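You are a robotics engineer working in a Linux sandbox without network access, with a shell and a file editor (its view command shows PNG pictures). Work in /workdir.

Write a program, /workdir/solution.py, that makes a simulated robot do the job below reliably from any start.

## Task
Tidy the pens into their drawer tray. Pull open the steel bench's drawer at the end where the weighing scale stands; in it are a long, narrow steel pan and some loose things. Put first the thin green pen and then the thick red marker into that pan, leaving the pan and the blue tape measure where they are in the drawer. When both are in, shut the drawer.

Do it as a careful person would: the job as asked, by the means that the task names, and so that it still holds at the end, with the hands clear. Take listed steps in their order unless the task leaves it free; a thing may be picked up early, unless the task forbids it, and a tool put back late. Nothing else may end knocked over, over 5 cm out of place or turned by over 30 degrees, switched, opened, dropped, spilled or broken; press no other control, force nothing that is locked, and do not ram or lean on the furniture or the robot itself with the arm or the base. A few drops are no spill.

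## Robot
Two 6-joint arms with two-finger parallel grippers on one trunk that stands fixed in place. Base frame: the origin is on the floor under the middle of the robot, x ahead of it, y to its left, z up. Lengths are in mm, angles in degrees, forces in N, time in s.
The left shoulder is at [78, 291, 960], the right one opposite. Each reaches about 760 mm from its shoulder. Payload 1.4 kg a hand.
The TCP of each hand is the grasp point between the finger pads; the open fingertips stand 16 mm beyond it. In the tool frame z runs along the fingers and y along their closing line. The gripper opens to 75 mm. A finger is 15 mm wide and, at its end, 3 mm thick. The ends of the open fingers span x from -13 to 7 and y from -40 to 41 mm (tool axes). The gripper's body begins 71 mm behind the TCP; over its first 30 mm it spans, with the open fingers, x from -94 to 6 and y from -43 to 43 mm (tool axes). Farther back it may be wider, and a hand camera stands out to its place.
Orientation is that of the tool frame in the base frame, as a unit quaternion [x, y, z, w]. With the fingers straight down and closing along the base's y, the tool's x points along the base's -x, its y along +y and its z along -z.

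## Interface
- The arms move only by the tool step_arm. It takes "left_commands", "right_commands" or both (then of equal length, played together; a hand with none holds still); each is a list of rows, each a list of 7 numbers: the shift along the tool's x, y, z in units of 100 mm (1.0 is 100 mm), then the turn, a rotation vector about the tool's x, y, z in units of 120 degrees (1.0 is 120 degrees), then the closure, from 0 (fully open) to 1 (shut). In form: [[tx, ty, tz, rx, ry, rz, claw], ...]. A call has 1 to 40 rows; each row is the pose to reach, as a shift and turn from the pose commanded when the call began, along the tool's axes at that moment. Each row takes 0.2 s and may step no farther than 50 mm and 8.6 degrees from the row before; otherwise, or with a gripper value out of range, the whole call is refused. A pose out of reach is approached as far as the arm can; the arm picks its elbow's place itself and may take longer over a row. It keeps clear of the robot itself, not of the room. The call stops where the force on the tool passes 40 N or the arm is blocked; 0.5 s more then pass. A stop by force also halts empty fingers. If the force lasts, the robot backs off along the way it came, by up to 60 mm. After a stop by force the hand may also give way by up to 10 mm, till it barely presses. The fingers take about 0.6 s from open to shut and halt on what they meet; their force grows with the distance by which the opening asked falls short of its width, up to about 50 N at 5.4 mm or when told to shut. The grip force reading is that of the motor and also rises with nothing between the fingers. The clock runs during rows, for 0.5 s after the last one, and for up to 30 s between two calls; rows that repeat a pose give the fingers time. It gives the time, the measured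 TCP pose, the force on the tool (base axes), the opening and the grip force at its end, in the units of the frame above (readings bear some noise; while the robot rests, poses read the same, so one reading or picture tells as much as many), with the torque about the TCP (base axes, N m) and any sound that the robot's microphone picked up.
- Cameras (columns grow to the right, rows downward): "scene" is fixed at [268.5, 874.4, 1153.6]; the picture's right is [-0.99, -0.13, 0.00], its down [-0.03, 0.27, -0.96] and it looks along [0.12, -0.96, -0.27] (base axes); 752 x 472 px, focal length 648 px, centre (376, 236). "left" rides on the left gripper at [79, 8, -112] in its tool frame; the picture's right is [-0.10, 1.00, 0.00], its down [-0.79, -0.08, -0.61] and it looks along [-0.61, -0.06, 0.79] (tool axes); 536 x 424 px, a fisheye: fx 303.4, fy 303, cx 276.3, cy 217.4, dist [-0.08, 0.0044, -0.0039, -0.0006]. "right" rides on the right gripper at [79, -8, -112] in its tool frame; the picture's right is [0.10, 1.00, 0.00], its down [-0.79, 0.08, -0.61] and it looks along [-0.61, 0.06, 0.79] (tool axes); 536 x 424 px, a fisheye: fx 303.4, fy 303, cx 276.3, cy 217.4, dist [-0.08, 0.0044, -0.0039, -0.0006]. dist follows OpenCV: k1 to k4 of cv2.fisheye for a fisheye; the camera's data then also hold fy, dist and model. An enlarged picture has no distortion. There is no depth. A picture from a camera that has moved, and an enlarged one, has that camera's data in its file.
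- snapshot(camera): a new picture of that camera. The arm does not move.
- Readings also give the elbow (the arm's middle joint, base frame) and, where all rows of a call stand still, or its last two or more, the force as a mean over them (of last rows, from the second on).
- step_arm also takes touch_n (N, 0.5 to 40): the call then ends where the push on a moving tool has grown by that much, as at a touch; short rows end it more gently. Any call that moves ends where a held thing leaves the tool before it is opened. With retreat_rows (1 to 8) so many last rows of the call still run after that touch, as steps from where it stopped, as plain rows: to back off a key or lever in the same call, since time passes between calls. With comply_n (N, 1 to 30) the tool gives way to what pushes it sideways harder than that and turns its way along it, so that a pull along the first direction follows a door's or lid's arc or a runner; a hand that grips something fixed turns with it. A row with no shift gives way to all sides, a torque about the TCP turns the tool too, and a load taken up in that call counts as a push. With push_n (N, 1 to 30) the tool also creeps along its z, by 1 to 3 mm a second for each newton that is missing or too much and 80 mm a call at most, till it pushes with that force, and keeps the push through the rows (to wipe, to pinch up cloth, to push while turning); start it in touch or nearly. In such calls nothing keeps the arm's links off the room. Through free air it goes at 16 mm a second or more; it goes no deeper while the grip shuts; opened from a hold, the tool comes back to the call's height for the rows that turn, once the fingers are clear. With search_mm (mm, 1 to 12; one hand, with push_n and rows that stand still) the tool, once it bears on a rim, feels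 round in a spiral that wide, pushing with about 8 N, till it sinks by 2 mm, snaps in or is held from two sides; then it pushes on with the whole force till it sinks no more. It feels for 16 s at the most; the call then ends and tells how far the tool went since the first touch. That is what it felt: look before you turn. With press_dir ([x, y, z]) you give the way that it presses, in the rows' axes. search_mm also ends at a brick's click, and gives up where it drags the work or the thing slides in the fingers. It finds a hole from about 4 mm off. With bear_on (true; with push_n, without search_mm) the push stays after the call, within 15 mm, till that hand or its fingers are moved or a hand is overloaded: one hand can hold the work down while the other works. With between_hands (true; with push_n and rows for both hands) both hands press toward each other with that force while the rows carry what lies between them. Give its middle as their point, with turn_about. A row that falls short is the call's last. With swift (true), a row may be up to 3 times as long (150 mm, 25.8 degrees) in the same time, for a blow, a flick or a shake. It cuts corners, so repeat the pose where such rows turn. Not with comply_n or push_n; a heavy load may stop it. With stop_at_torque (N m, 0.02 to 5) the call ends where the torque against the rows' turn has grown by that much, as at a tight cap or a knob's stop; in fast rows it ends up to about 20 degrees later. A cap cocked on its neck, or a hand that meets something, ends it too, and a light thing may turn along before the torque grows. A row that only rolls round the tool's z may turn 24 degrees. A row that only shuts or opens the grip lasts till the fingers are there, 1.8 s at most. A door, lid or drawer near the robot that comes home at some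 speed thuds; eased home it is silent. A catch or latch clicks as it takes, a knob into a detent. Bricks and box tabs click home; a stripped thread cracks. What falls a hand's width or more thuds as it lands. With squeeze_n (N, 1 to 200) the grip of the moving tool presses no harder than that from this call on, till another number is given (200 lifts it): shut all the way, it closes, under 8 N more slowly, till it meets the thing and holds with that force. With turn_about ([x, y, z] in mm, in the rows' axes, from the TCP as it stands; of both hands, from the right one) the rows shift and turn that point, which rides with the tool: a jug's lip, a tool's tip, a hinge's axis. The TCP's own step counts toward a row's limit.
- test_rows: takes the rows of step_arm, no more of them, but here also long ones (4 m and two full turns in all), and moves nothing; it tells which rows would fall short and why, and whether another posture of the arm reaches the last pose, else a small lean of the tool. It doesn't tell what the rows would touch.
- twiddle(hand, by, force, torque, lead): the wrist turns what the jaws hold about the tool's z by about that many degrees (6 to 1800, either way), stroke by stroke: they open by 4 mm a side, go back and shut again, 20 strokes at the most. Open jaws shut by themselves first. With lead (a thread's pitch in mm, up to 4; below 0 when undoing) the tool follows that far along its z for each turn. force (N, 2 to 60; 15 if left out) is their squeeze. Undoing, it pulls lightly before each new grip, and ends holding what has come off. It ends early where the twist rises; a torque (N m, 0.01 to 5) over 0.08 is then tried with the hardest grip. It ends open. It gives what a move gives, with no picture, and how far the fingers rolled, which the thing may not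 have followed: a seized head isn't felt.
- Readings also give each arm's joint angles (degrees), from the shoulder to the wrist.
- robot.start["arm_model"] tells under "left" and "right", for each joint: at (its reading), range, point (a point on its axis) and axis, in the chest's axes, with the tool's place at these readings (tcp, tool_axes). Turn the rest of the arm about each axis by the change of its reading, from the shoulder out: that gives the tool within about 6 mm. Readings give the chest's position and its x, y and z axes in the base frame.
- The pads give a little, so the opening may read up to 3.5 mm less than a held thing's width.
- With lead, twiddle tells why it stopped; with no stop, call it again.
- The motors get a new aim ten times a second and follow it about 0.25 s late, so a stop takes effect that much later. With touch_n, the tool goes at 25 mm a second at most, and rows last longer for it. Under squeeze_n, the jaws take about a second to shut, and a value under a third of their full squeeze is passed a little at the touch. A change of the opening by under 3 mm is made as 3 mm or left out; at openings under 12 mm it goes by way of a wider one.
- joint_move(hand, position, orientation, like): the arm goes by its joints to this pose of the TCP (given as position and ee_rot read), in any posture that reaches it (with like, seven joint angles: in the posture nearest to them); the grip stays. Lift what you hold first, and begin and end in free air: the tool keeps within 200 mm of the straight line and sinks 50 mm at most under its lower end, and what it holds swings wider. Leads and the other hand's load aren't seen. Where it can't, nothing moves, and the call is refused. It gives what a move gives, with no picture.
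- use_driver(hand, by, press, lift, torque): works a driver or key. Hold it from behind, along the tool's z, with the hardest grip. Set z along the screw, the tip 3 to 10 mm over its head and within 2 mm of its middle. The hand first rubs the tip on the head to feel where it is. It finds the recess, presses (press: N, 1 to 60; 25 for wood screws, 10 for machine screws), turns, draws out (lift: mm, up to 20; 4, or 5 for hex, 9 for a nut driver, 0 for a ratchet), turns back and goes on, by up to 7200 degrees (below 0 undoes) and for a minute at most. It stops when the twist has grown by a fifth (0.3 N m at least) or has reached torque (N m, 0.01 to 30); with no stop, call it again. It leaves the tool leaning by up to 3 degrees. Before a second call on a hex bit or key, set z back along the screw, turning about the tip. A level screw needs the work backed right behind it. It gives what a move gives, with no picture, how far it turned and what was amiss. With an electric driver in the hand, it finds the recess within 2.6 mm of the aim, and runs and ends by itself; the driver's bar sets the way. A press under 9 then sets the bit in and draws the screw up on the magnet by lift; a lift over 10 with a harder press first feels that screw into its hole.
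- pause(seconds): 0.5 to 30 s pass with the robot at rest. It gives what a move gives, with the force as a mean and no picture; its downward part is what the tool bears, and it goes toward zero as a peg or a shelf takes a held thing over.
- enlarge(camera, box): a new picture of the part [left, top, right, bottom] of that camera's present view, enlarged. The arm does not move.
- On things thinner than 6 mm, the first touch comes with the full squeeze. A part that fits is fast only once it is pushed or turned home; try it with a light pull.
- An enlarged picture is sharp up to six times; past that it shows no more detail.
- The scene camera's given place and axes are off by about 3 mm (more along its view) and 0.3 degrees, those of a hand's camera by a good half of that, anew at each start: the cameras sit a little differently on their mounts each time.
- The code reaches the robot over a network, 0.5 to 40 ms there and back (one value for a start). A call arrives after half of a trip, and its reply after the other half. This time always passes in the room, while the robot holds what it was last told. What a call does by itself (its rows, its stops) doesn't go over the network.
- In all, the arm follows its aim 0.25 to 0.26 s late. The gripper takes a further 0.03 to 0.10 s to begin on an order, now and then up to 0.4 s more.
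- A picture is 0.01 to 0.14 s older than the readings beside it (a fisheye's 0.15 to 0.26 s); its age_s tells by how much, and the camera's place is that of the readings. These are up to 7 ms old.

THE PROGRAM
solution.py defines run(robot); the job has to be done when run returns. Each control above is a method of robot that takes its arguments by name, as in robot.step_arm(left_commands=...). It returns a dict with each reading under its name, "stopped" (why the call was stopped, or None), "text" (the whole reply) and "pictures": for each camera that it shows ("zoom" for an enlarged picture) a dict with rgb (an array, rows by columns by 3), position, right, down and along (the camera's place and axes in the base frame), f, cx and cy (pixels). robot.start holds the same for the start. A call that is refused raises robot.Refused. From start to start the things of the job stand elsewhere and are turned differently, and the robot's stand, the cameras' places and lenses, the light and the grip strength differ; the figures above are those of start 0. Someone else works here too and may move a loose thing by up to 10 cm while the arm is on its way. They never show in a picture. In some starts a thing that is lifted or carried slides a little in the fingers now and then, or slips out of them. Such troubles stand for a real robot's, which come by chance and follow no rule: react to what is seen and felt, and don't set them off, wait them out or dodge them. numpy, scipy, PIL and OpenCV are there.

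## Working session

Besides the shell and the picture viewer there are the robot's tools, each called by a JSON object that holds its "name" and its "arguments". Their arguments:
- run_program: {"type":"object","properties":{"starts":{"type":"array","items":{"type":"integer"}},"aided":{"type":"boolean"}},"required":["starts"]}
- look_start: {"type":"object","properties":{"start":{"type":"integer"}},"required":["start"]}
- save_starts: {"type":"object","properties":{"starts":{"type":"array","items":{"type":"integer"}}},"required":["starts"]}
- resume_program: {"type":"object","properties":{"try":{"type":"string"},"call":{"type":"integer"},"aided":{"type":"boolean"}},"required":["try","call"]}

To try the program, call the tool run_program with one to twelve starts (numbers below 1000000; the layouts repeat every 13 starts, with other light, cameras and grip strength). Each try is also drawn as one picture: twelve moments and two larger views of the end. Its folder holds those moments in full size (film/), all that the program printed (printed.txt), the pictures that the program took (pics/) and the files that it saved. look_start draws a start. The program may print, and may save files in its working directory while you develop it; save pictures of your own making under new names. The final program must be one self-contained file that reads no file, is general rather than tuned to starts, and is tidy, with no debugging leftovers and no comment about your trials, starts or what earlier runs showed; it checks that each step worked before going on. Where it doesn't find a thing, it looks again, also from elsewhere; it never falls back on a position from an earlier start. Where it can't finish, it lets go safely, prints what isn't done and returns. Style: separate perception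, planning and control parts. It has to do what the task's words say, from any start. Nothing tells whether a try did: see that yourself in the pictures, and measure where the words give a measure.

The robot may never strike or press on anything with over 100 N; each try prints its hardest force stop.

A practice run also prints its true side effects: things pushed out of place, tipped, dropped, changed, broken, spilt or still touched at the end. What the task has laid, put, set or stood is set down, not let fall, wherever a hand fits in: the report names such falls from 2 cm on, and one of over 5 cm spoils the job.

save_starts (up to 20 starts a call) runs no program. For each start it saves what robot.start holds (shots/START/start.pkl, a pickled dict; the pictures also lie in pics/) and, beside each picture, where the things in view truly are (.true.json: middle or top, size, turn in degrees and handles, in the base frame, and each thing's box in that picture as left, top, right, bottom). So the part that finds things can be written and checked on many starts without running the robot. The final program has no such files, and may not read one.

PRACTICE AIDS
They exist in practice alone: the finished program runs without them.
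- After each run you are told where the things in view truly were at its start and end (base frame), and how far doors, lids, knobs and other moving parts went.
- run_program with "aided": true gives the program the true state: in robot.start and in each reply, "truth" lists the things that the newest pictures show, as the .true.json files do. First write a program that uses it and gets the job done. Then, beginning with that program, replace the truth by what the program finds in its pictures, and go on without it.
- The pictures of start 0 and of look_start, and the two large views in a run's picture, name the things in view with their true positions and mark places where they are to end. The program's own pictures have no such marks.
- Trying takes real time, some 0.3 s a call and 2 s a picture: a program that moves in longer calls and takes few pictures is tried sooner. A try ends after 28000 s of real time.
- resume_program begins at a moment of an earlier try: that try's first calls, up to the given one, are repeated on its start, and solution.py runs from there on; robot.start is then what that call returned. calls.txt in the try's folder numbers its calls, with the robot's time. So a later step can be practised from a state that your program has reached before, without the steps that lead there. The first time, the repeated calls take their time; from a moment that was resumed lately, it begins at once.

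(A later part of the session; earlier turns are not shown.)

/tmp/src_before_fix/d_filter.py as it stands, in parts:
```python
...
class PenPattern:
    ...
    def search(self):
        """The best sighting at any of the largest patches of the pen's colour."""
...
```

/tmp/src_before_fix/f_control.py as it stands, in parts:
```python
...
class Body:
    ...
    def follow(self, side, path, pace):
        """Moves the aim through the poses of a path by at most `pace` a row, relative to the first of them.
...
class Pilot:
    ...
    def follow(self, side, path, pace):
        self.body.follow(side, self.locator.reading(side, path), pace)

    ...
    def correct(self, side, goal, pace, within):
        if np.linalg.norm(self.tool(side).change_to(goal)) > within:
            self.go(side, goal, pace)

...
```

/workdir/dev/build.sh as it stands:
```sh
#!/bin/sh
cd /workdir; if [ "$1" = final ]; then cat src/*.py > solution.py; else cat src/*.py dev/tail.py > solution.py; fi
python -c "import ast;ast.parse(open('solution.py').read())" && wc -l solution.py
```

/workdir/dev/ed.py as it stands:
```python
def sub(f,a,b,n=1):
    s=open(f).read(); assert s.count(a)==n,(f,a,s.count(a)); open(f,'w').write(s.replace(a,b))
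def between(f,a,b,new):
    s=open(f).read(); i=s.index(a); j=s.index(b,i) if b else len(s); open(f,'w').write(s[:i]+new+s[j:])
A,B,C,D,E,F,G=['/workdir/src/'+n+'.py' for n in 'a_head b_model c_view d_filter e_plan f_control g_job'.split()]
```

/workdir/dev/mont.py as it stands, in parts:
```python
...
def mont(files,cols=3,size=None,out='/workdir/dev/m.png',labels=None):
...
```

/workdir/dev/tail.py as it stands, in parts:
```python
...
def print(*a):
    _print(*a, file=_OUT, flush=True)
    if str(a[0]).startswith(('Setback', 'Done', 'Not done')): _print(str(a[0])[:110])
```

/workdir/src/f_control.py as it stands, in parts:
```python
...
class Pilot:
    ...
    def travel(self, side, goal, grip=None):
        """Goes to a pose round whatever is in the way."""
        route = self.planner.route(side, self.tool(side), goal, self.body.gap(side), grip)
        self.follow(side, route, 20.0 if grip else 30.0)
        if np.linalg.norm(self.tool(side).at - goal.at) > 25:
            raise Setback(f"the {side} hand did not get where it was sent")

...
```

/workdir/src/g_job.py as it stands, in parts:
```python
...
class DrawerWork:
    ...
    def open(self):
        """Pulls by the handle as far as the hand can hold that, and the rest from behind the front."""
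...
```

{"name": "run_program", "arguments": {"starts": [1000,1001,1002,1003,1004,1005,1006,1007,1008,1009,1010,1011]}}

```text
start 1000: the program ran to its end; ended at 233 s after 104 calls; force stops 0; side effects: none; picture: runs/023_start1000/film.png
truly, at the start (base frame, mm): tool drawer middle [816.0, -50.0, 771.0], slid to 0.0 (shut 0.0, open 380.0)
truly, at the end (base frame, mm): tool drawer middle [816.0, -50.0, 771.0], slid to -0.0 (shut 0.0, open 380.0); pen middle [844.0, -124.0, 744.0], turned -73.0 degrees; small steel pan middle [836.0, -153.0, 767.0], turned 117.0 degrees
truly, parts that move: tool drawer slides from 0 (shut) to 380 (open) mm: 0 at the start, 0 to 380 on the way, -0 at the end; bucket handle turns from 93 (shut) to -93 (open) degrees: 93 at the start, 93 to 93 on the way, 93 at the end
Done.

start 1001: the program ran to its end; ended at 220 s after 102 calls; force stops 0; side effects: none; picture: runs/023_start1001/film.png
truly, at the start (base frame, mm): tool drawer middle [816.0, 0.0, 771.0], slid to 0.0 (shut 0.0, open 380.0)
truly, at the end (base frame, mm): tool drawer middle [816.0, 0.0, 771.0], slid to -0.0 (shut 0.0, open 380.0); pen middle [807.0, -102.0, 743.0], turned -91.0 degrees; small steel pan middle [790.0, -100.0, 767.0], turned -90.0 degrees; marker pen middle [772.0, -83.0, 748.0], turned -93.0 degrees
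truly, parts that move: tool drawer slides from 0 (shut) to 380 (open) mm: 0 at the start, 0 to 380 on the way, -0 at the end; bucket handle turns from 93 (shut) to -93 (open) degrees: 93 at the start, 93 to 93 on the way, 93 at the end
Done.

start 1002: the program ran to its end; ended at 232 s after 106 calls; force stops 0; side effects: none; picture: runs/023_start1002/film.png
truly, at the start (base frame, mm): tool drawer middle [816.0, -50.0, 771.0], slid to 0.0 (shut 0.0, open 380.0)
truly, at the end (base frame, mm): tool drawer middle [816.0, -50.0, 771.0], slid to -0.0 (shut 0.0, open 380.0); pen middle [853.0, -83.0, 743.0], turned -80.0 degrees; small steel pan middle [838.0, -111.0, 767.0], turned -72.0 degrees
truly, parts that move: tool drawer slides from 0 (shut) to 380 (open) mm: 0 at the start, 0 to 380 on the way, -0 at the end; bucket handle turns from 93 (shut) to -93 (open) degrees: 93 at the start, 93 to 93 on the way, 93 at the end
Done.

start 1003: the program ran to its end; ended at 222 s after 103 calls; force stops 0; side effects: none; picture: runs/023_start1003/film.png
truly, at the start (base frame, mm): tool drawer middle [866.0, -50.0, 771.0], slid to 0.0 (shut 0.0, open 380.0)
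truly, at the end (base frame, mm): tool drawer middle [866.0, -50.0, 771.0], slid to -0.0 (shut 0.0, open 380.0)
truly, parts that move: tool drawer slides from 0 (shut) to 380 (open) mm: 0 at the start, 0 to 380 on the way, -0 at the end; bucket handle turns from 93 (shut) to -93 (open) degrees: 93 at the start, 93 to 93 on the way, 93 at the end
Done.

start 1004: the program ran to its end; ended at 208 s after 101 calls; force stops 0; side effects: none; picture: runs/023_start1004/film.png
truly, at the start (base frame, mm): tool drawer middle [816.0, -50.0, 771.0], slid to 0.0 (shut 0.0, open 380.0)
truly, at the end (base frame, mm): tool drawer middle [816.0, -50.0, 771.0], slid to -0.0 (shut 0.0, open 380.0)
truly, parts that move: tool drawer slides from 0 (shut) to 380 (open) mm: 0 at the start, 0 to 380 on the way, -0 at the end; bucket handle turns from 93 (shut) to -93 (open) degrees: 93 at the start, 93 to 93 on the way, 93 at the end
Done.

start 1005: the program ran to its end; ended at 239 s after 108 calls; force stops 0; side effects: none; picture: runs/023_start1005/film.png
truly, at the start (base frame, mm): tool drawer middle [866.0, -50.0, 771.0], slid to 0.0 (shut 0.0, open 380.0)
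truly, at the end (base frame, mm): tool drawer middle [866.0, -50.0, 771.0], slid to -0.0 (shut 0.0, open 380.0); pen middle [862.0, -139.0, 744.0], turned 89.0 degrees; small steel pan middle [840.0, -157.0, 767.0], turned -90.0 degrees; marker pen middle [818.0, -167.0, 747.0], turned -82.0 degrees
truly, parts that move: tool drawer slides from 0 (shut) to 380 (open) mm: 0 at the start, 0 to 380 on the way, -0 at the end; bucket handle turns from 93 (shut) to -93 (open) degrees: 93 at the start, 93 to 93 on the way, 93 at the end
Done.

start 1006: the program ran to its end; ended at 222 s after 102 calls; force stops 0; side effects: none; picture: runs/023_start1006/film.png
truly, at the start (base frame, mm): tool drawer middle [816.0, -100.0, 771.0], slid to 0.0 (shut 0.0, open 380.0)
truly, at the end (base frame, mm): tool drawer middle [816.0, -100.0, 771.0], slid to -0.0 (shut 0.0, open 380.0); pen middle [752.0, -181.0, 744.0], turned 90.0 degrees; small steel pan middle [770.0, -180.0, 767.0], turned -90.0 degrees; marker pen middle [793.0, -172.0, 748.0], turned 83.0 degrees
truly, parts that move: tool drawer slides from 0 (shut) to 380 (open) mm: 0 at the start, 0 to 380 on the way, -0 at the end; bucket handle turns from 93 (shut) to -93 (open) degrees: 93 at the start, 93 to 93 on the way, 93 at the end
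Done.

start 1007: the program ran to its end; ended at 294 s after 129 calls; force stops 0; side effects: none; picture: runs/023_start1007/film.png
truly, at the start (base frame, mm): tool drawer middle [816.0, -50.0, 771.0], slid to 0.0 (shut 0.0, open 380.0)
truly, at the end (base frame, mm): tool drawer middle [816.0, -50.0, 771.0], slid to -0.0 (shut 0.0, open 380.0); pen middle [843.0, -162.0, 745.0], turned 1.0 degrees; small steel pan middle [845.0, -179.0, 767.0], turned 2.0 degrees; marker pen middle [850.0, -196.0, 747.0], turned -165.0 degrees
truly, parts that move: tool drawer slides from 0 (shut) to 380 (open) mm: 0 at the start, 0 to 380 on the way, -0 at the end; bucket handle turns from 93 (shut) to -93 (open) degrees: 93 at the start, 93 to 93 on the way, 93 at the end
Setback: the left hand did not get where it was sent
Done.

start 1008: the program ran to its end; ended at 234 s after 108 calls; force stops 0; side effects: none; picture: runs/023_start1008/film.png
truly, at the start (base frame, mm): tool drawer middle [866.0, -100.0, 771.0], slid to 0.0 (shut 0.0, open 380.0)
truly, at the end (base frame, mm): tool drawer middle [866.0, -100.0, 771.0], slid to -0.0 (shut 0.0, open 380.0); pen middle [887.0, -271.0, 745.0], turned -15.0 degrees; small steel pan middle [879.0, -255.0, 767.0], turned 179.0 degrees; marker pen middle [860.0, -228.0, 748.0], turned -6.0 degrees
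truly, parts that move: tool drawer slides from 0 (shut) to 380 (open) mm: 0 at the start, 0 to 380 on the way, -0 at the end; bucket handle turns from 93 (shut) to -93 (open) degrees: 93 at the start, 93 to 93 on the way, 93 at the end
Done.

start 1009: the program ran to its end; ended at 242 s after 106 calls; force stops 0; side effects: none; picture: runs/023_start1009/film.png
truly, at the start (base frame, mm): tool drawer middle [816.0, -50.0, 771.0], slid to 0.0 (shut 0.0, open 380.0)
truly, at the end (base frame, mm): tool drawer middle [816.0, -50.0, 771.0], slid to -0.0 (shut 0.0, open 380.0); pen middle [822.0, -140.0, 743.0], turned 86.0 degrees; small steel pan middle [790.0, -154.0, 767.0], turned -90.0 degrees; marker pen middle [770.0, -164.0, 747.0], turned -76.0 degrees
truly, parts that move: tool drawer slides from 0 (shut) to 380 (open) mm: 0 at the start, 0 to 380 on the way, -0 at the end; bucket handle turns from 93 (shut) to -93 (open) degrees: 93 at the start, 93 to 93 on the way, 93 at the end
Done.

start 1010: the program ran to its end; ended at 210 s after 99 calls; force stops 0; side effects: none; picture: runs/023_start1010/film.png
truly, at the start (base frame, mm): tool drawer middle [816.0, -50.0, 771.0], slid to 0.0 (shut 0.0, open 380.0)
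truly, at the end (base frame, mm): tool drawer middle [816.0, -50.0, 771.0], slid to -0.0 (shut 0.0, open 380.0)
truly, parts that move: tool drawer slides from 0 (shut) to 380 (open) mm: 0 at the start, 0 to 380 on the way, -0 at the end; bucket handle turns from 93 (shut) to -93 (open) degrees: 93 at the start, 93 to 93 on the way, 93 at the end
Done.

start 1011: the program ran to its end; ended at 219 s after 99 calls; force stops 0; side effects: none; picture: runs/023_start1011/film.png
truly, at the start (base frame, mm): tool drawer middle [866.0, -100.0, 771.0], slid to 0.0 (shut 0.0, open 380.0)
truly, at the end (base frame, mm): tool drawer middle [866.0, -100.0, 771.0], slid to -0.0 (shut 0.0, open 380.0)
truly, parts that move: tool drawer slides from 0 (shut) to 380 (open) mm: 0 at the start, 0 to 380 on the way, -0 at the end; bucket handle turns from 93 (shut) to -93 (open) degrees: 93 at the start, 93 to 93 on the way, 93 at the end
Done.
```

```bash
cd /workdir && cat src/*.py | cmp - solution.py && echo "solution.py is the final build"; ls runs/023_start1007 runs/023_start1007/pics runs/023_start1007/film; cat runs/023_start1007/printed.txt; cut -c1-220 runs/023_start1007/calls.txt | sed -n 1,135p; cat dev/mont.py
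```

```text
solution.py is the final build
runs/023_start1007:
calls.txt
film
film.png
pics
printed.txt
solution.py

runs/023_start1007/film:
00_0s.png
01_28s.png
02_46s.png
03_60s.png
04_80s.png
05_110s.png
06_129s.png
07_158s.png
08_190s.png
09_215s.png
10_255s.png
11_294s.png

runs/023_start1007/pics:
000_left.json
000_left.png
000_right.json
000_right.png
000_scene.json
000_scene.png
003_scene.json
003_scene.png
005_right.json
005_right.png
009_right.json
009_right.png
012_right.json
012_right.png
014_right.json
014_right.png
023_right.json
023_right.png
031_right.json
031_right.png
045_right.json
045_right.png
049_right.json
049_right.png
053_right.json
053_right.png
058_left.json
058_left.png
064_right.json
064_right.png
066_right.json
066_right.png
078_right.json
078_right.png
085_right.json
085_right.png
090_left.json
090_left.png
093_left.json
093_left.png
101_left.json
101_left.png
111_left.json
111_left.png
115_left.json
115_left.png
117_left.json
117_left.png
127_left.json
127_left.png
133_left.json
133_left.png
139_right.json
139_right.png
156_right.json
156_right.png
Setback: the left hand did not get where it was sent
Done.
1 3.2 s step_arm
2 4.5 s step_arm
3 4.6 s snapshot
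4 7.0 s step_arm
5 7.0 s snapshot
6 21.3 s step_arm
7 25.4 s step_arm
8 25.5 s snapshot
9 27.7 s step_arm
10 27.7 s snapshot
11 30.1 s step_arm
12 30.1 s snapshot
13 32.0 s step_arm
14 33.4 s step_arm
15 37.1 s step_arm
16 40.8 s step_arm
17 42.1 s step_arm
18 43.2 s step_arm
19 43.2 s snapshot
20 45.2 s step_arm
21 46.5 s step_arm
22 48.2 s step_arm
23 49.5 s step_arm
24 52.3 s step_arm
25 52.3 s snapshot
26 55.7 s step_arm
27 56.8 s step_arm
28 59.8 s step_arm
29 64.1 s step_arm
30 65.4 s step_arm
31 66.7 s step_arm
32 68.0 s step_arm
33 69.3 s step_arm
34 72.3 s step_arm
35 74.0 s step_arm
36 74.0 s snapshot
37 76.0 s step_arm
38 80.2 s step_arm
39 80.2 s snapshot
40 83.5 s step_arm
41 85.7 s step_arm
42 85.7 s snapshot
43 91.7 s step_arm
44 92.6 s step_arm
45 96.4 s step_arm
46 96.4 s snapshot
47 109.8 s step_arm
48 110.9 s step_arm
49 115.7 s step_arm
50 115.8 s snapshot
51 118.7 s step_arm
52 118.7 s snapshot
53 120.9 s step_arm
54 122.0 s step_arm
55 123.8 s step_arm
56 125.1 s step_arm
57 126.4 s step_arm
58 128.8 s step_arm
59 131.5 s step_arm
60 136.6 s step_arm
61 136.6 s snapshot
62 140.7 s step_arm
63 141.8 s step_arm
64 143.7 s step_arm
65 144.8 s step_arm
66 147.6 s step_arm
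67 147.6 s snapshot
68 158.1 s step_arm
69 159.4 s step_arm
70 163.8 s step_arm
71 163.8 s snapshot
72 166.9 s step_arm
73 166.9 s snapshot
74 169.1 s step_arm
75 170.8 s step_arm
76 172.1 s step_arm
77 173.8 s step_arm
78 176.7 s step_arm
79 181.8 s step_arm
80 181.8 s snapshot
81 185.8 s step_arm
82 189.6 s step_arm
83 192.7 s step_arm
84 194.1 s step_arm
85 196.8 s step_arm
86 197.9 s step_arm
87 201.5 s step_arm
88 201.5 s snapshot
89 211.2 s step_arm
90 214.8 s step_arm
91 214.8 s snapshot
92 217.6 s step_arm
93 217.6 s snapshot
94 219.6 s step_arm
95 220.8 s step_arm
96 222.5 s step_arm
97 223.8 s step_arm
98 225.1 s step_arm
99 227.0 s step_arm
100 229.8 s step_arm
101 235.6 s step_arm
102 235.6 s snapshot
103 239.9 s step_arm
104 241.8 s step_arm
105 242.9 s step_arm
106 245.6 s step_arm
107 245.7 s snapshot
108 250.8 s step_arm
109 254.8 s step_arm
110 256.3 s step_arm
111 261.5 s step_arm
112 261.5 s snapshot
113 264.0 s step_arm
114 265.1 s step_arm
115 269.6 s step_arm
116 274.1 s step_arm
117 276.2 s step_arm
118 277.4 s step_arm
119 278.5 s step_arm
120 279.6 s step_arm
121 280.7 s step_arm
122 281.8 s step_arm
123 283.0 s step_arm
124 284.1 s step_arm
125 286.0 s step_arm
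126 287.7 s step_arm
127 287.7 s snapshot
128 291.3 s step_arm
129 294.2 s step_arm
import sys,cv2,numpy as np,glob,os
def mont(files,cols=3,size=None,out='/workdir/dev/m.png',labels=None):
    ims=[cv2.imread(f) if isinstance(f,str) else f for f in files]
    w=size or max(m.shape[1] for m in ims)
    ims=[cv2.resize(m,(w,int(m.shape[0]*w/m.shape[1])),interpolation=cv2.INTER_AREA if w<m.shape[1] else cv2.INTER_CUBIC) for m in ims]
    h=max(m.shape[0] for m in ims)
    res=[]
    for i,(f,m) in enumerate(zip(files,ims)):
        c=np.zeros((h,w,3),np.uint8); c[:m.shape[0]]=m
        lab=labels[i] if labels else ('/'.join(f.split('/')[-3::2]) if isinstance(f,str) else str(i))
        cv2.putText(c,lab,(5,16),0,0.5,(0,255,255),1); res.append(c)
    while len(res)%cols: res.append(np.zeros_like(res[0]))
    cv2.imwrite(out,np.vstack([np.hstack(res[i:i+cols]) for i in range(0,len(res),cols)]))
if __name__=='__main__':
    mont(sys.argv[3:],int(sys.argv[1]),int(sys.argv[2]))
```

View /workdir/runs/023_start1007/film.png

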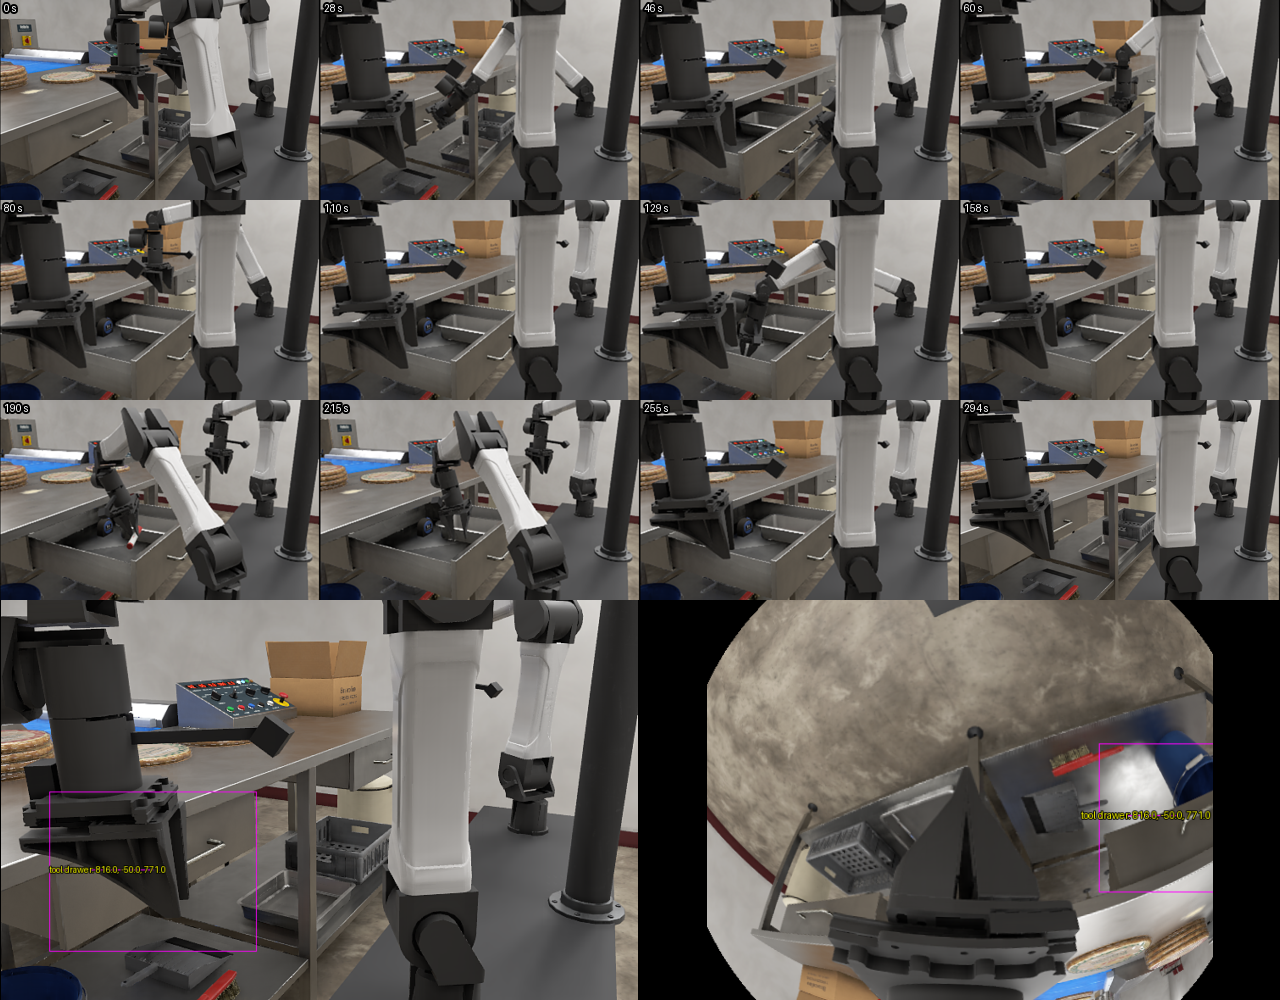

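```bash
cd /workdir && cat > dev/last.py <<'EOF'
# contact sheet: the picture taken after the last pen was laid (third from the end)
import sys,glob; sys.path.insert(0,'/workdir/dev')
from mont import mont
runs=sorted(glob.glob('/workdir/runs/'+sys.argv[1]+'*'),key=lambda r:int(r.split('start')[1]))
files=[sorted(glob.glob(r+'/pics/*.png'))[-3] for r in runs]
mont(files,4,460,out='/workdir/dev/last_%s.png'%sys.argv[1],labels=[f.split('/')[-3]+' '+f.split('/')[-1] for f in files])
EOF
python dev/last.py 023; cp solution.py /tmp/solution_run023.py
```

```text
(no output)
```

View /workdir/dev/last_023.png

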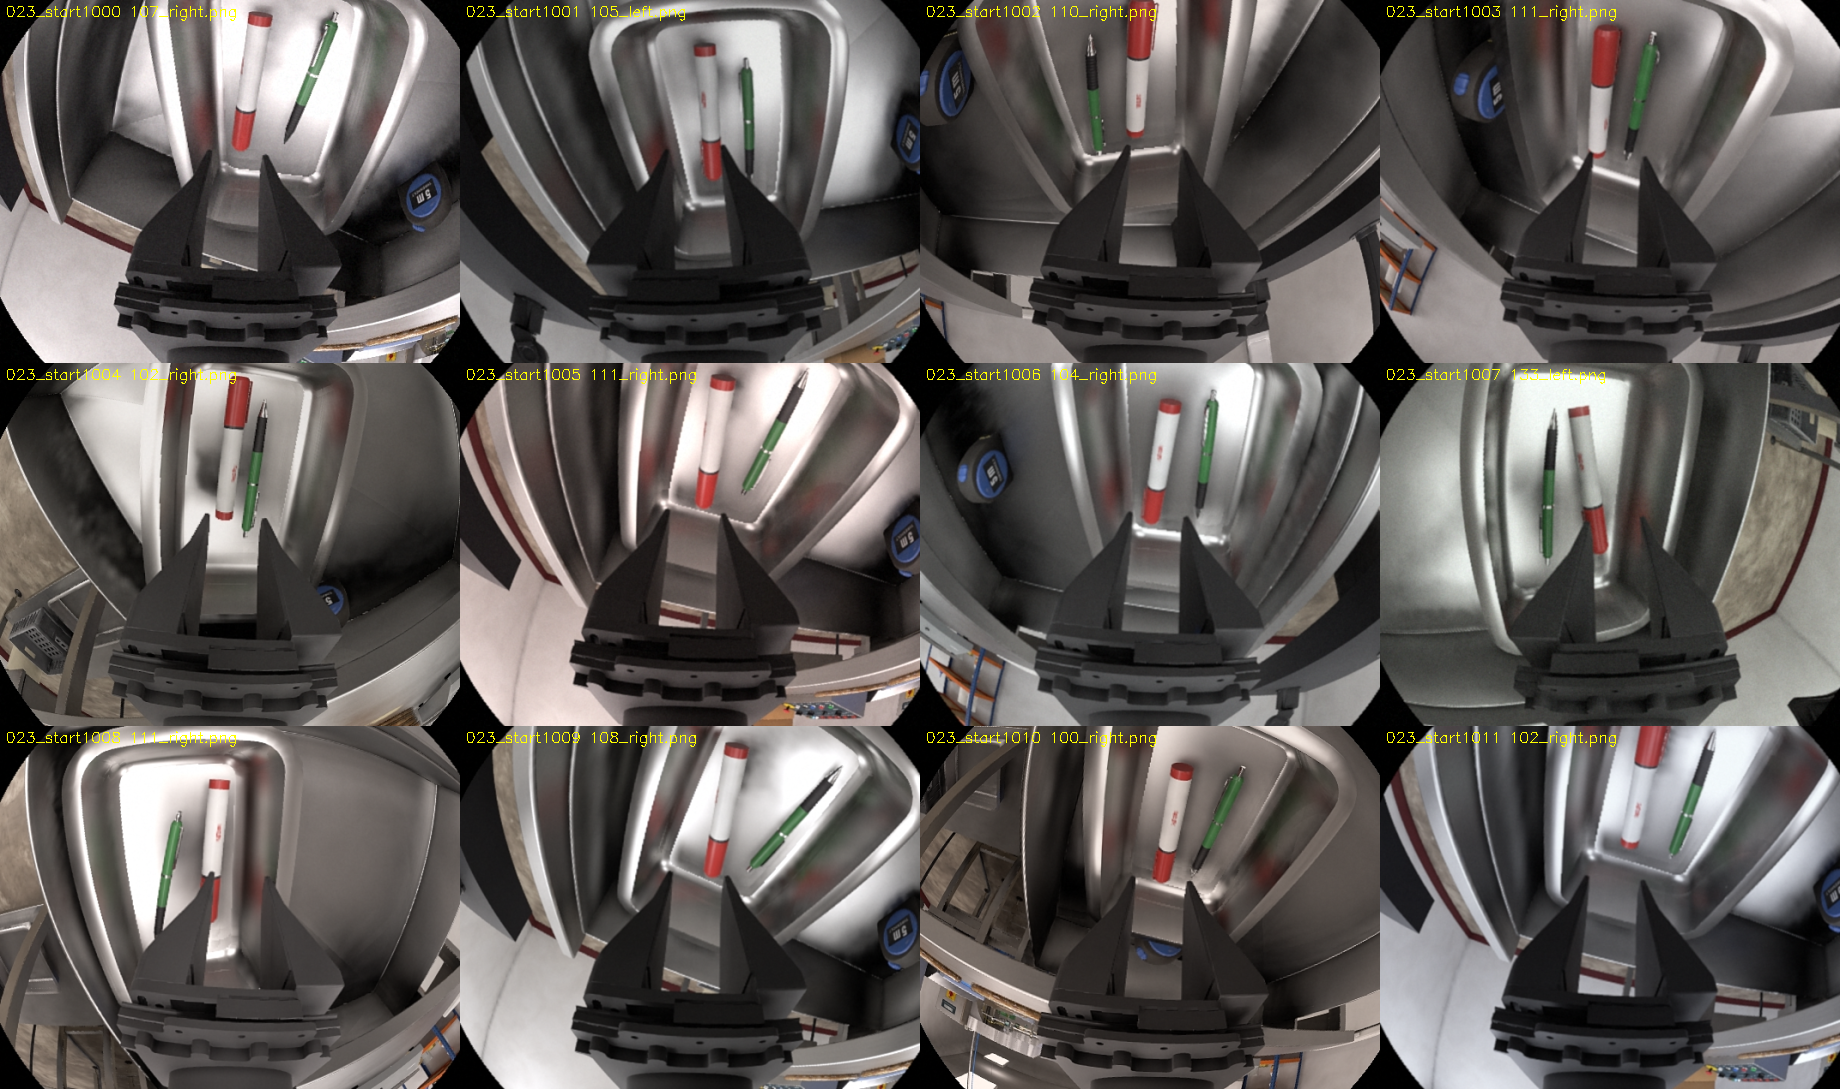

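```bash
cd /workdir && dev/build.sh && python - <<'EOF'
import sys; sys.path.insert(0,'/workdir/dev')
from mont import mont
r='/workdir/runs/023_start1007/pics/'
mont([r+n for n in ('085_right.png','090_left.png','093_left.png','101_left.png','111_left.png','127_left.png')],3,500,out='/workdir/dev/s1007.png')
EOF
```

```text
1870 solution.py
```

{"name": "run_program", "arguments": {"starts": [1007], "aided": true}}

```text
start 1007: the program ran to its end; ended at 230 s after 109 calls; force stops 0; side effects: none; picture: runs/024_start1007/film.png
truly, at the start (base frame, mm): tool drawer middle [816.0, -50.0, 771.0], slid to 0.0 (shut 0.0, open 380.0)
truly, at the end (base frame, mm): tool drawer middle [816.0, -50.0, 771.0], slid to -0.0 (shut 0.0, open 380.0); pen middle [843.0, -166.0, 745.0], turned 1.0 degrees; small steel pan middle [845.0, -179.0, 767.0], turned 2.0 degrees; marker pen middle [836.0, -206.0, 748.0], turned 5.0 degrees
truly, parts that move: tool drawer slides from 0 (shut) to 380 (open) mm: 0 at the start, 0 to 380 on the way, -0 at the end; bucket handle turns from 93 (shut) to -93 (open) degrees: 93 at the start, 93 to 93 on the way, 93 at the end
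Done.
```

View /workdir/dev/s1007.png

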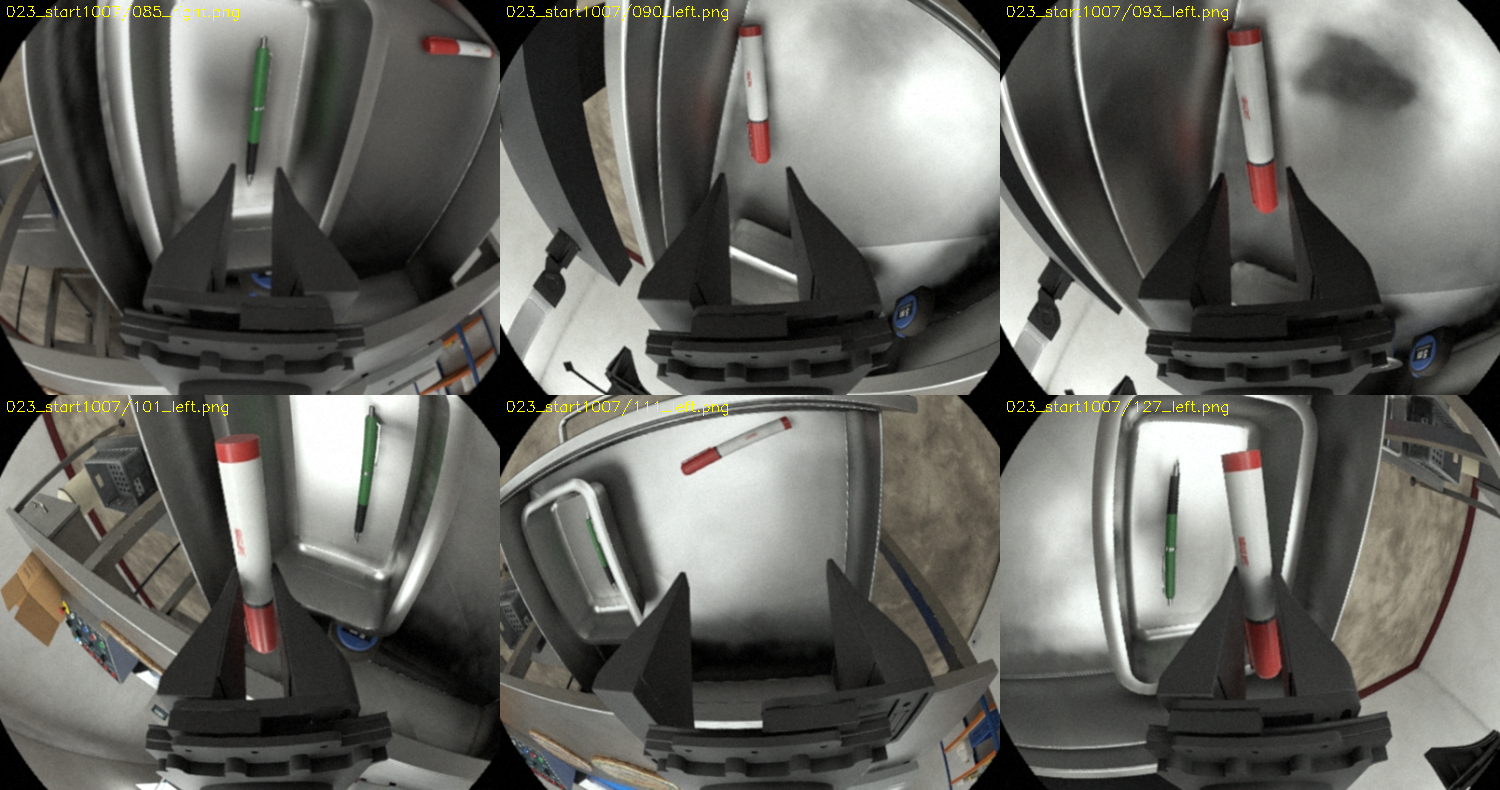

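```bash
cd /workdir && cat > solution.py <<'EOF'
def run(robot):
    s = robot.start
    print(s["text"][:1500])
EOF
python - <<'EOF'
import glob,re,numpy as np
for tag in ('011','012','013','014','020','022','024'):
    out=[]
    for f in glob.glob('/workdir/runs/%s_*/detail.txt'%tag):
        T=open(f).read().split('\n')
        for i,l in enumerate(T[:-1]):
            if l.startswith('    plan') and 'move' in T[i+1] and float(T[i+1].split('gap')[1])<20 and float(T[i+1].split('gap')[1])>5:
                out.append(np.linalg.norm(np.array(re.search(r'miss \[(.*?)\]',T[i+1])[1].split(),float)[:3]))
    print(tag,len(out),np.sort(out).round())
EOF
sed -n '/plan left red/,$p' runs/024_start1007/detail.txt | cut -c1-170 | head -32
```

```text
011 24 [ 1.  2.  3.  4.  4.  4.  4.  5.  5.  5.  6.  6.  7.  7.  7.  8.  9. 10.
 12. 12. 13. 14. 15. 18.]
012 26 [ 3.  4.  5.  5.  5.  5.  5.  6.  6.  6.  6.  6.  8.  8.  9. 10. 11. 12.
 12. 12. 13. 13. 13. 14. 14. 18.]
013 26 [ 1.  1.  2.  3.  3.  3.  3.  3.  3.  4.  4.  4.  5.  6.  6.  7.  8.  8.
  8.  8.  9. 11. 12. 12. 15. 15.]
014 21 [ 2.  2.  3.  3.  3.  3.  3.  4.  4.  4.  4.  4.  5.  5.  5.  6.  6.  9.
 12. 14. 14.]
020 13 [ 0.  2.  3.  3.  4.  4.  6.  6.  8. 10. 12. 12. 14.]
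022 25 [ 3.  4.  5.  5.  5.  6.  6.  6.  6.  7.  7.  8.  8.  9.  9. 10. 10. 10.
 11. 12. 12. 14. 14. 15. 16.]
024 2 [ 2. 14.]
    plan left red marker pen [ 90.7  99.8 -70.1] along -1 z [ 14. -40. -91.] gap 32 margins [ 9.7 13.  22.  20.7]
 69   move right t 150 to [  -4.4 -387.6  988.1] miss [ 0.4  2.3  0.1  0.7 -0.9 -0. ] F [ 0.5  0.8 -2.5] gap 21.0
 70   gap left 32 -> 32.5 force 0
 71   move left t 155 to [131.1 124.4 850.6] miss [ 2.7  3.8  5.4  0.4 -1.   0.6] F [-4.3  3.4  0.7] gap 32.5
 72 look left sc 31 0.87 0.00 op 380.8 (true 380.0) yaw -0.2 err [14.5 -1.1 -6.8  2.7  1.1  1.   1.9  1.  -2.7  0.1  0.3  0.1] at [135.7 131.  851.3]
      red marker 0.94 seen 1.00 [ 95.  103.6 -71. ] true [ 94. 103. -71.]
 73   move left t 158 to [110.1 112.4 783.6] miss [ 4.  -1.4  2.6 -0.5 -0.4 -0.6] F [0.6 0.5 1.9] gap 32.5
 74 look left sc 18 0.74 0.00 op 380.2 (true 380.0) yaw -0.2 err [14.3 -1.3 -7.5  2.7  1.2  1.   0.9  0.6 -3.   0.3  0.2  0.1] at [112.3 110.6 785.3]
      red marker 0.94 seen 1.00 [ 94.9 103.5 -71. ] true [ 94. 103. -71.]
 75   move left t 160 to [107.  110.4 775.6] miss [ 0.1  1.   0.8  0.2 -0.2 -0.1] F [0.6 1.  2. ] gap 32.5
 76   move left t 162 to [ 99.4 105.7 751.6] miss [-1.1 -0.8 -1.4 -0.   0.4 -0.2] F [-0.2  1.2  1.8] gap 32.5
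 77   move left t 163 to [ 98.4 104.9 745.2] miss [ 0.2 -0.4  4.3 -0.1 -0.   0.1] F [-0.5  1.7  3.6] gap 32.5
 78   gap left 0 -> 15.8 force 23
 79   move left t 168 to [135.4 128.  850.6] miss [ -6.3  -1.2 -13.7   0.6   2.    0.1] F [-0.3  0.2 -2.5] gap 15.8
    plan left red marker pen [ 215.  -154.     5.6] along -1 z [ 14. -40. -91.] gap 28 margins [17.2 11.2 35.2  9.8]
 80   move left t 173 to [ 201.2 -128.   860.3] miss [ 1.7  2.6 13.7 -0.4 -1.  -0.5] F [-1.6  2.7  0.5] gap 15.8
 81 look left sc 36 0.77 0.00 op 379.9 (true 380.0) yaw -0.2 err [15.2 -1.9 -9.2  3.   1.1  1.1  0.3 -0.6 -3.3 -0.1  0.  -0.1] at [ 202.7 -126.8  871.2]
      pan 25 0.00 [ 229.1 -129.     1.8] true [ 219. -129.    2.]
      green pen 0.78 seen 1.00 [ 219.3 -114.9    0.1] true [ 217. -116.    1.]
 82   move left t 177 to [ 209.1 -141.8  793.3] miss [-0.   2.1 -1.6  0.5  0.1  0. ] F [-4.9  6.2  0.4] gap 15.8
 83   move left t 178 to [ 209.1 -141.8  793.3] miss [ 2.8 -2.   2.7 -0.4 -0.6 -0. ] F [0.  2.2 1.1] gap 15.8
 84   move left t 180 to [ 212.5 -147.5  763.3] miss [-0.8  0.7 -2.   0.2  0.2  0.1] F [-5.4  6.   1. ] gap 15.8
 85   gap left 28 -> 29.0 force 0
 86   move left t 184 to [ 201.2 -128.   860.3] miss [ -1.8  -2.1 -13.9   0.5   0.5   0.3] F [ 6.7 -5.5 -1. ] gap 29.0
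 87 look left sc 39 0.81 0.00 op 380.5 (true 380.0) yaw -0.2 err [16.1 -2.4 -9.4  3.2  1.2  1.1  2.3 -1.4 -3.8  0.   0.1 -0.2] at [ 203.4 -131.1  845.3]
      green pen 0.76 seen 1.00 [ 223.9 -114.2    0.8] true [ 217. -116.    1.]
      red marker 0.89 seen 0.93 [ 219.2 -153.8    4.8] true [ 210. -156.    5.]
 89   move left t 191 to [  3.1 474.9 979.3] miss [ 4.3  3.   1.1 -0.6 -0.5 -0.4] F [-1.5 -2.1 -2.2] gap 29.0
 90   gap right 0 -> 0.0 force 36
 91   move right t 197 to [  3.1 -70.  909.1] miss [-2.5 -8.3 -2.2 -1.1  0.2 -0.4] F [-1.5 -2.7 -1. ] gap 0.0
 92 look right sc 53 0.74 0.73 op 380.6 (true 380.0) yaw -0.3 err [-16.2   0.5   1.   -4.2  -1.2   1.3   0.3  -2.   -1.    0.4  -0.3  -0.4] at [  3.8 -81.5 905.6]
 93   move right t 200 to [ 17.7 -70.  840.7] miss [ 3.4  7.6  4.9  0.7 -0.8  0. ] F [0.2 0.1 1.9] gap 0.0
```

{"name": "resume_program", "arguments": {"try": "023_start1007", "call": 79}}

```text
start 1007: the program ran to its end; ended at 182 s after 0 calls; force stops 0; side effects: marker is still touched; picture: runs/025_start1007/film.png
truly, at the start (base frame, mm): tool drawer middle [816.0, -50.0, 771.0], slid to 0.0 (shut 0.0, open 380.0)
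truly, at the end (base frame, mm): tool drawer middle [436.0, -50.0, 771.0], slid to 380.0 (shut 0.0, open 380.0); pen middle [463.0, -162.0, 745.0], turned 1.0 degrees; small steel pan middle [465.0, -179.0, 767.0], turned 2.0 degrees; marker pen middle [453.0, -192.0, 869.0], turned 5.0 degrees; tape measure middle [657.0, -130.0, 768.0], turned -90.0 degrees
truly, parts that move: tool drawer slides from 0 (shut) to 380 (open) mm: 0 at the start, 0 to 380 on the way, 380 at the end; bucket handle turns from 93 (shut) to -93 (open) degrees: 93 at the start, 93 to 93 on the way, 93 at the end
t: 181.8
left_position: [448.0, -194.6, 894.2]
left_ee_rot: [-0.046, 0.937, -0.305, 0.163]
left_wrist_force: [1.5, -1.5, 1.0]
left_mean force: [0.33, 0.24, 0.84]
left_ft_torque: [0.03, -0.04, -0.01]
left_finger_gap: 15.8
left_grasp_force: 22.2
left_joint angles: [46.5, 58.0, 0.0, 48.1, 34.1, 81.8, 55.0]
left_elbow: [227.8, 123.0, 1100.0]
right_position: [251.5, -428.3, 989.1]
right_ee_rot: [0.26, 0.966, 0.007, 0.006]
right_wrist_force: [-0.5, 1.7, -1.9]
right_mean force: [0.11, 0.33, -1.65]
right_ft_torque: [0.01, -0.05, -0.03]
right_finger_gap: 21.0
right_grasp_force: 0.2
right_joint angles: [-33.8, 0.1, 0.0, 102.4, 77.1, 89.0, -3.7]
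right_elbow: [77.0, -310.9, 1224.0]
left joints allow a turn about the tool's z of: [180.0, -60.0]
chest position: [-0.1, -0.0, 960.1]
chest axes: [[1.0, 0.0, 0.0], [0.0, 1.0, 0.0], [0.0, 0.0, 1.0]]
```

{"name": "resume_program", "arguments": {"try": "023_start1007", "call": 81}}

```text
start 1007: the program ran to its end; ended at 186 s after 0 calls; force stops 0; side effects: marker is still touched; picture: runs/026_start1007/film.png
truly, at the start (base frame, mm): tool drawer middle [816.0, -50.0, 771.0], slid to 0.0 (shut 0.0, open 380.0)
truly, at the end (base frame, mm): tool drawer middle [436.0, -50.0, 771.0], slid to 380.0 (shut 0.0, open 380.0); pen middle [463.0, -162.0, 745.0], turned 1.0 degrees; small steel pan middle [465.0, -179.0, 767.0], turned 2.0 degrees; marker pen middle [436.0, -178.0, 830.0], turned 5.0 degrees; tape measure middle [657.0, -130.0, 768.0], turned -90.0 degrees
truly, parts that move: tool drawer slides from 0 (shut) to 380 (open) mm: 0 at the start, 0 to 380 on the way, 380 at the end
t: 185.8
left_position: [434.3, -180.5, 855.1]
left_ee_rot: [-0.052, 0.95, -0.28, 0.131]
left_wrist_force: [5.8, -6.5, -2.0]
left_mean force: [7.87, -8.24, -1.68]
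left_ft_torque: [0.07, -0.06, 0.0]
left_finger_gap: 15.8
left_grasp_force: 22.2
left_joint angles: [46.3, 58.1, 0.0, 54.7, 32.2, 81.0, 55.4]
left_elbow: [228.8, 124.0, 1100.0]
right_position: [251.5, -428.3, 989.1]
right_ee_rot: [0.26, 0.966, 0.007, 0.006]
right_wrist_force: [-0.5, 1.7, -1.9]
right_mean force: [0.12, 0.32, -1.64]
right_ft_torque: [0.01, -0.05, -0.03]
right_finger_gap: 21.0
right_grasp_force: 0.2
right_joint angles: [-33.8, 0.1, 0.0, 102.4, 77.1, 89.0, -3.7]
right_elbow: [77.0, -310.9, 1224.0]
left joints allow a turn about the tool's z of: [180.0, -60.0]
chest position: [-0.1, -0.0, 960.1]
chest axes: [[1.0, 0.0, 0.0], [0.0, 1.0, 0.0], [0.0, 0.0, 1.0]]
```

```bash
cd /workdir && python - <<'EOF'
exec(open('dev/ed.py').read())
sub(F,'''        self.follow(side, route, 20.0 if grip else 30.0)
''','''        self.follow(side, route, 20.0 if grip else 30.0)
        self.correct(side, goal, 12.0, within=22)
''')
EOF
dev/build.sh final && diff /tmp/solution_run023.py solution.py; awk 'length>120' solution.py
```

```text
1813 solution.py
1442a1443
>         self.correct(side, goal, 12.0, within=22)
```

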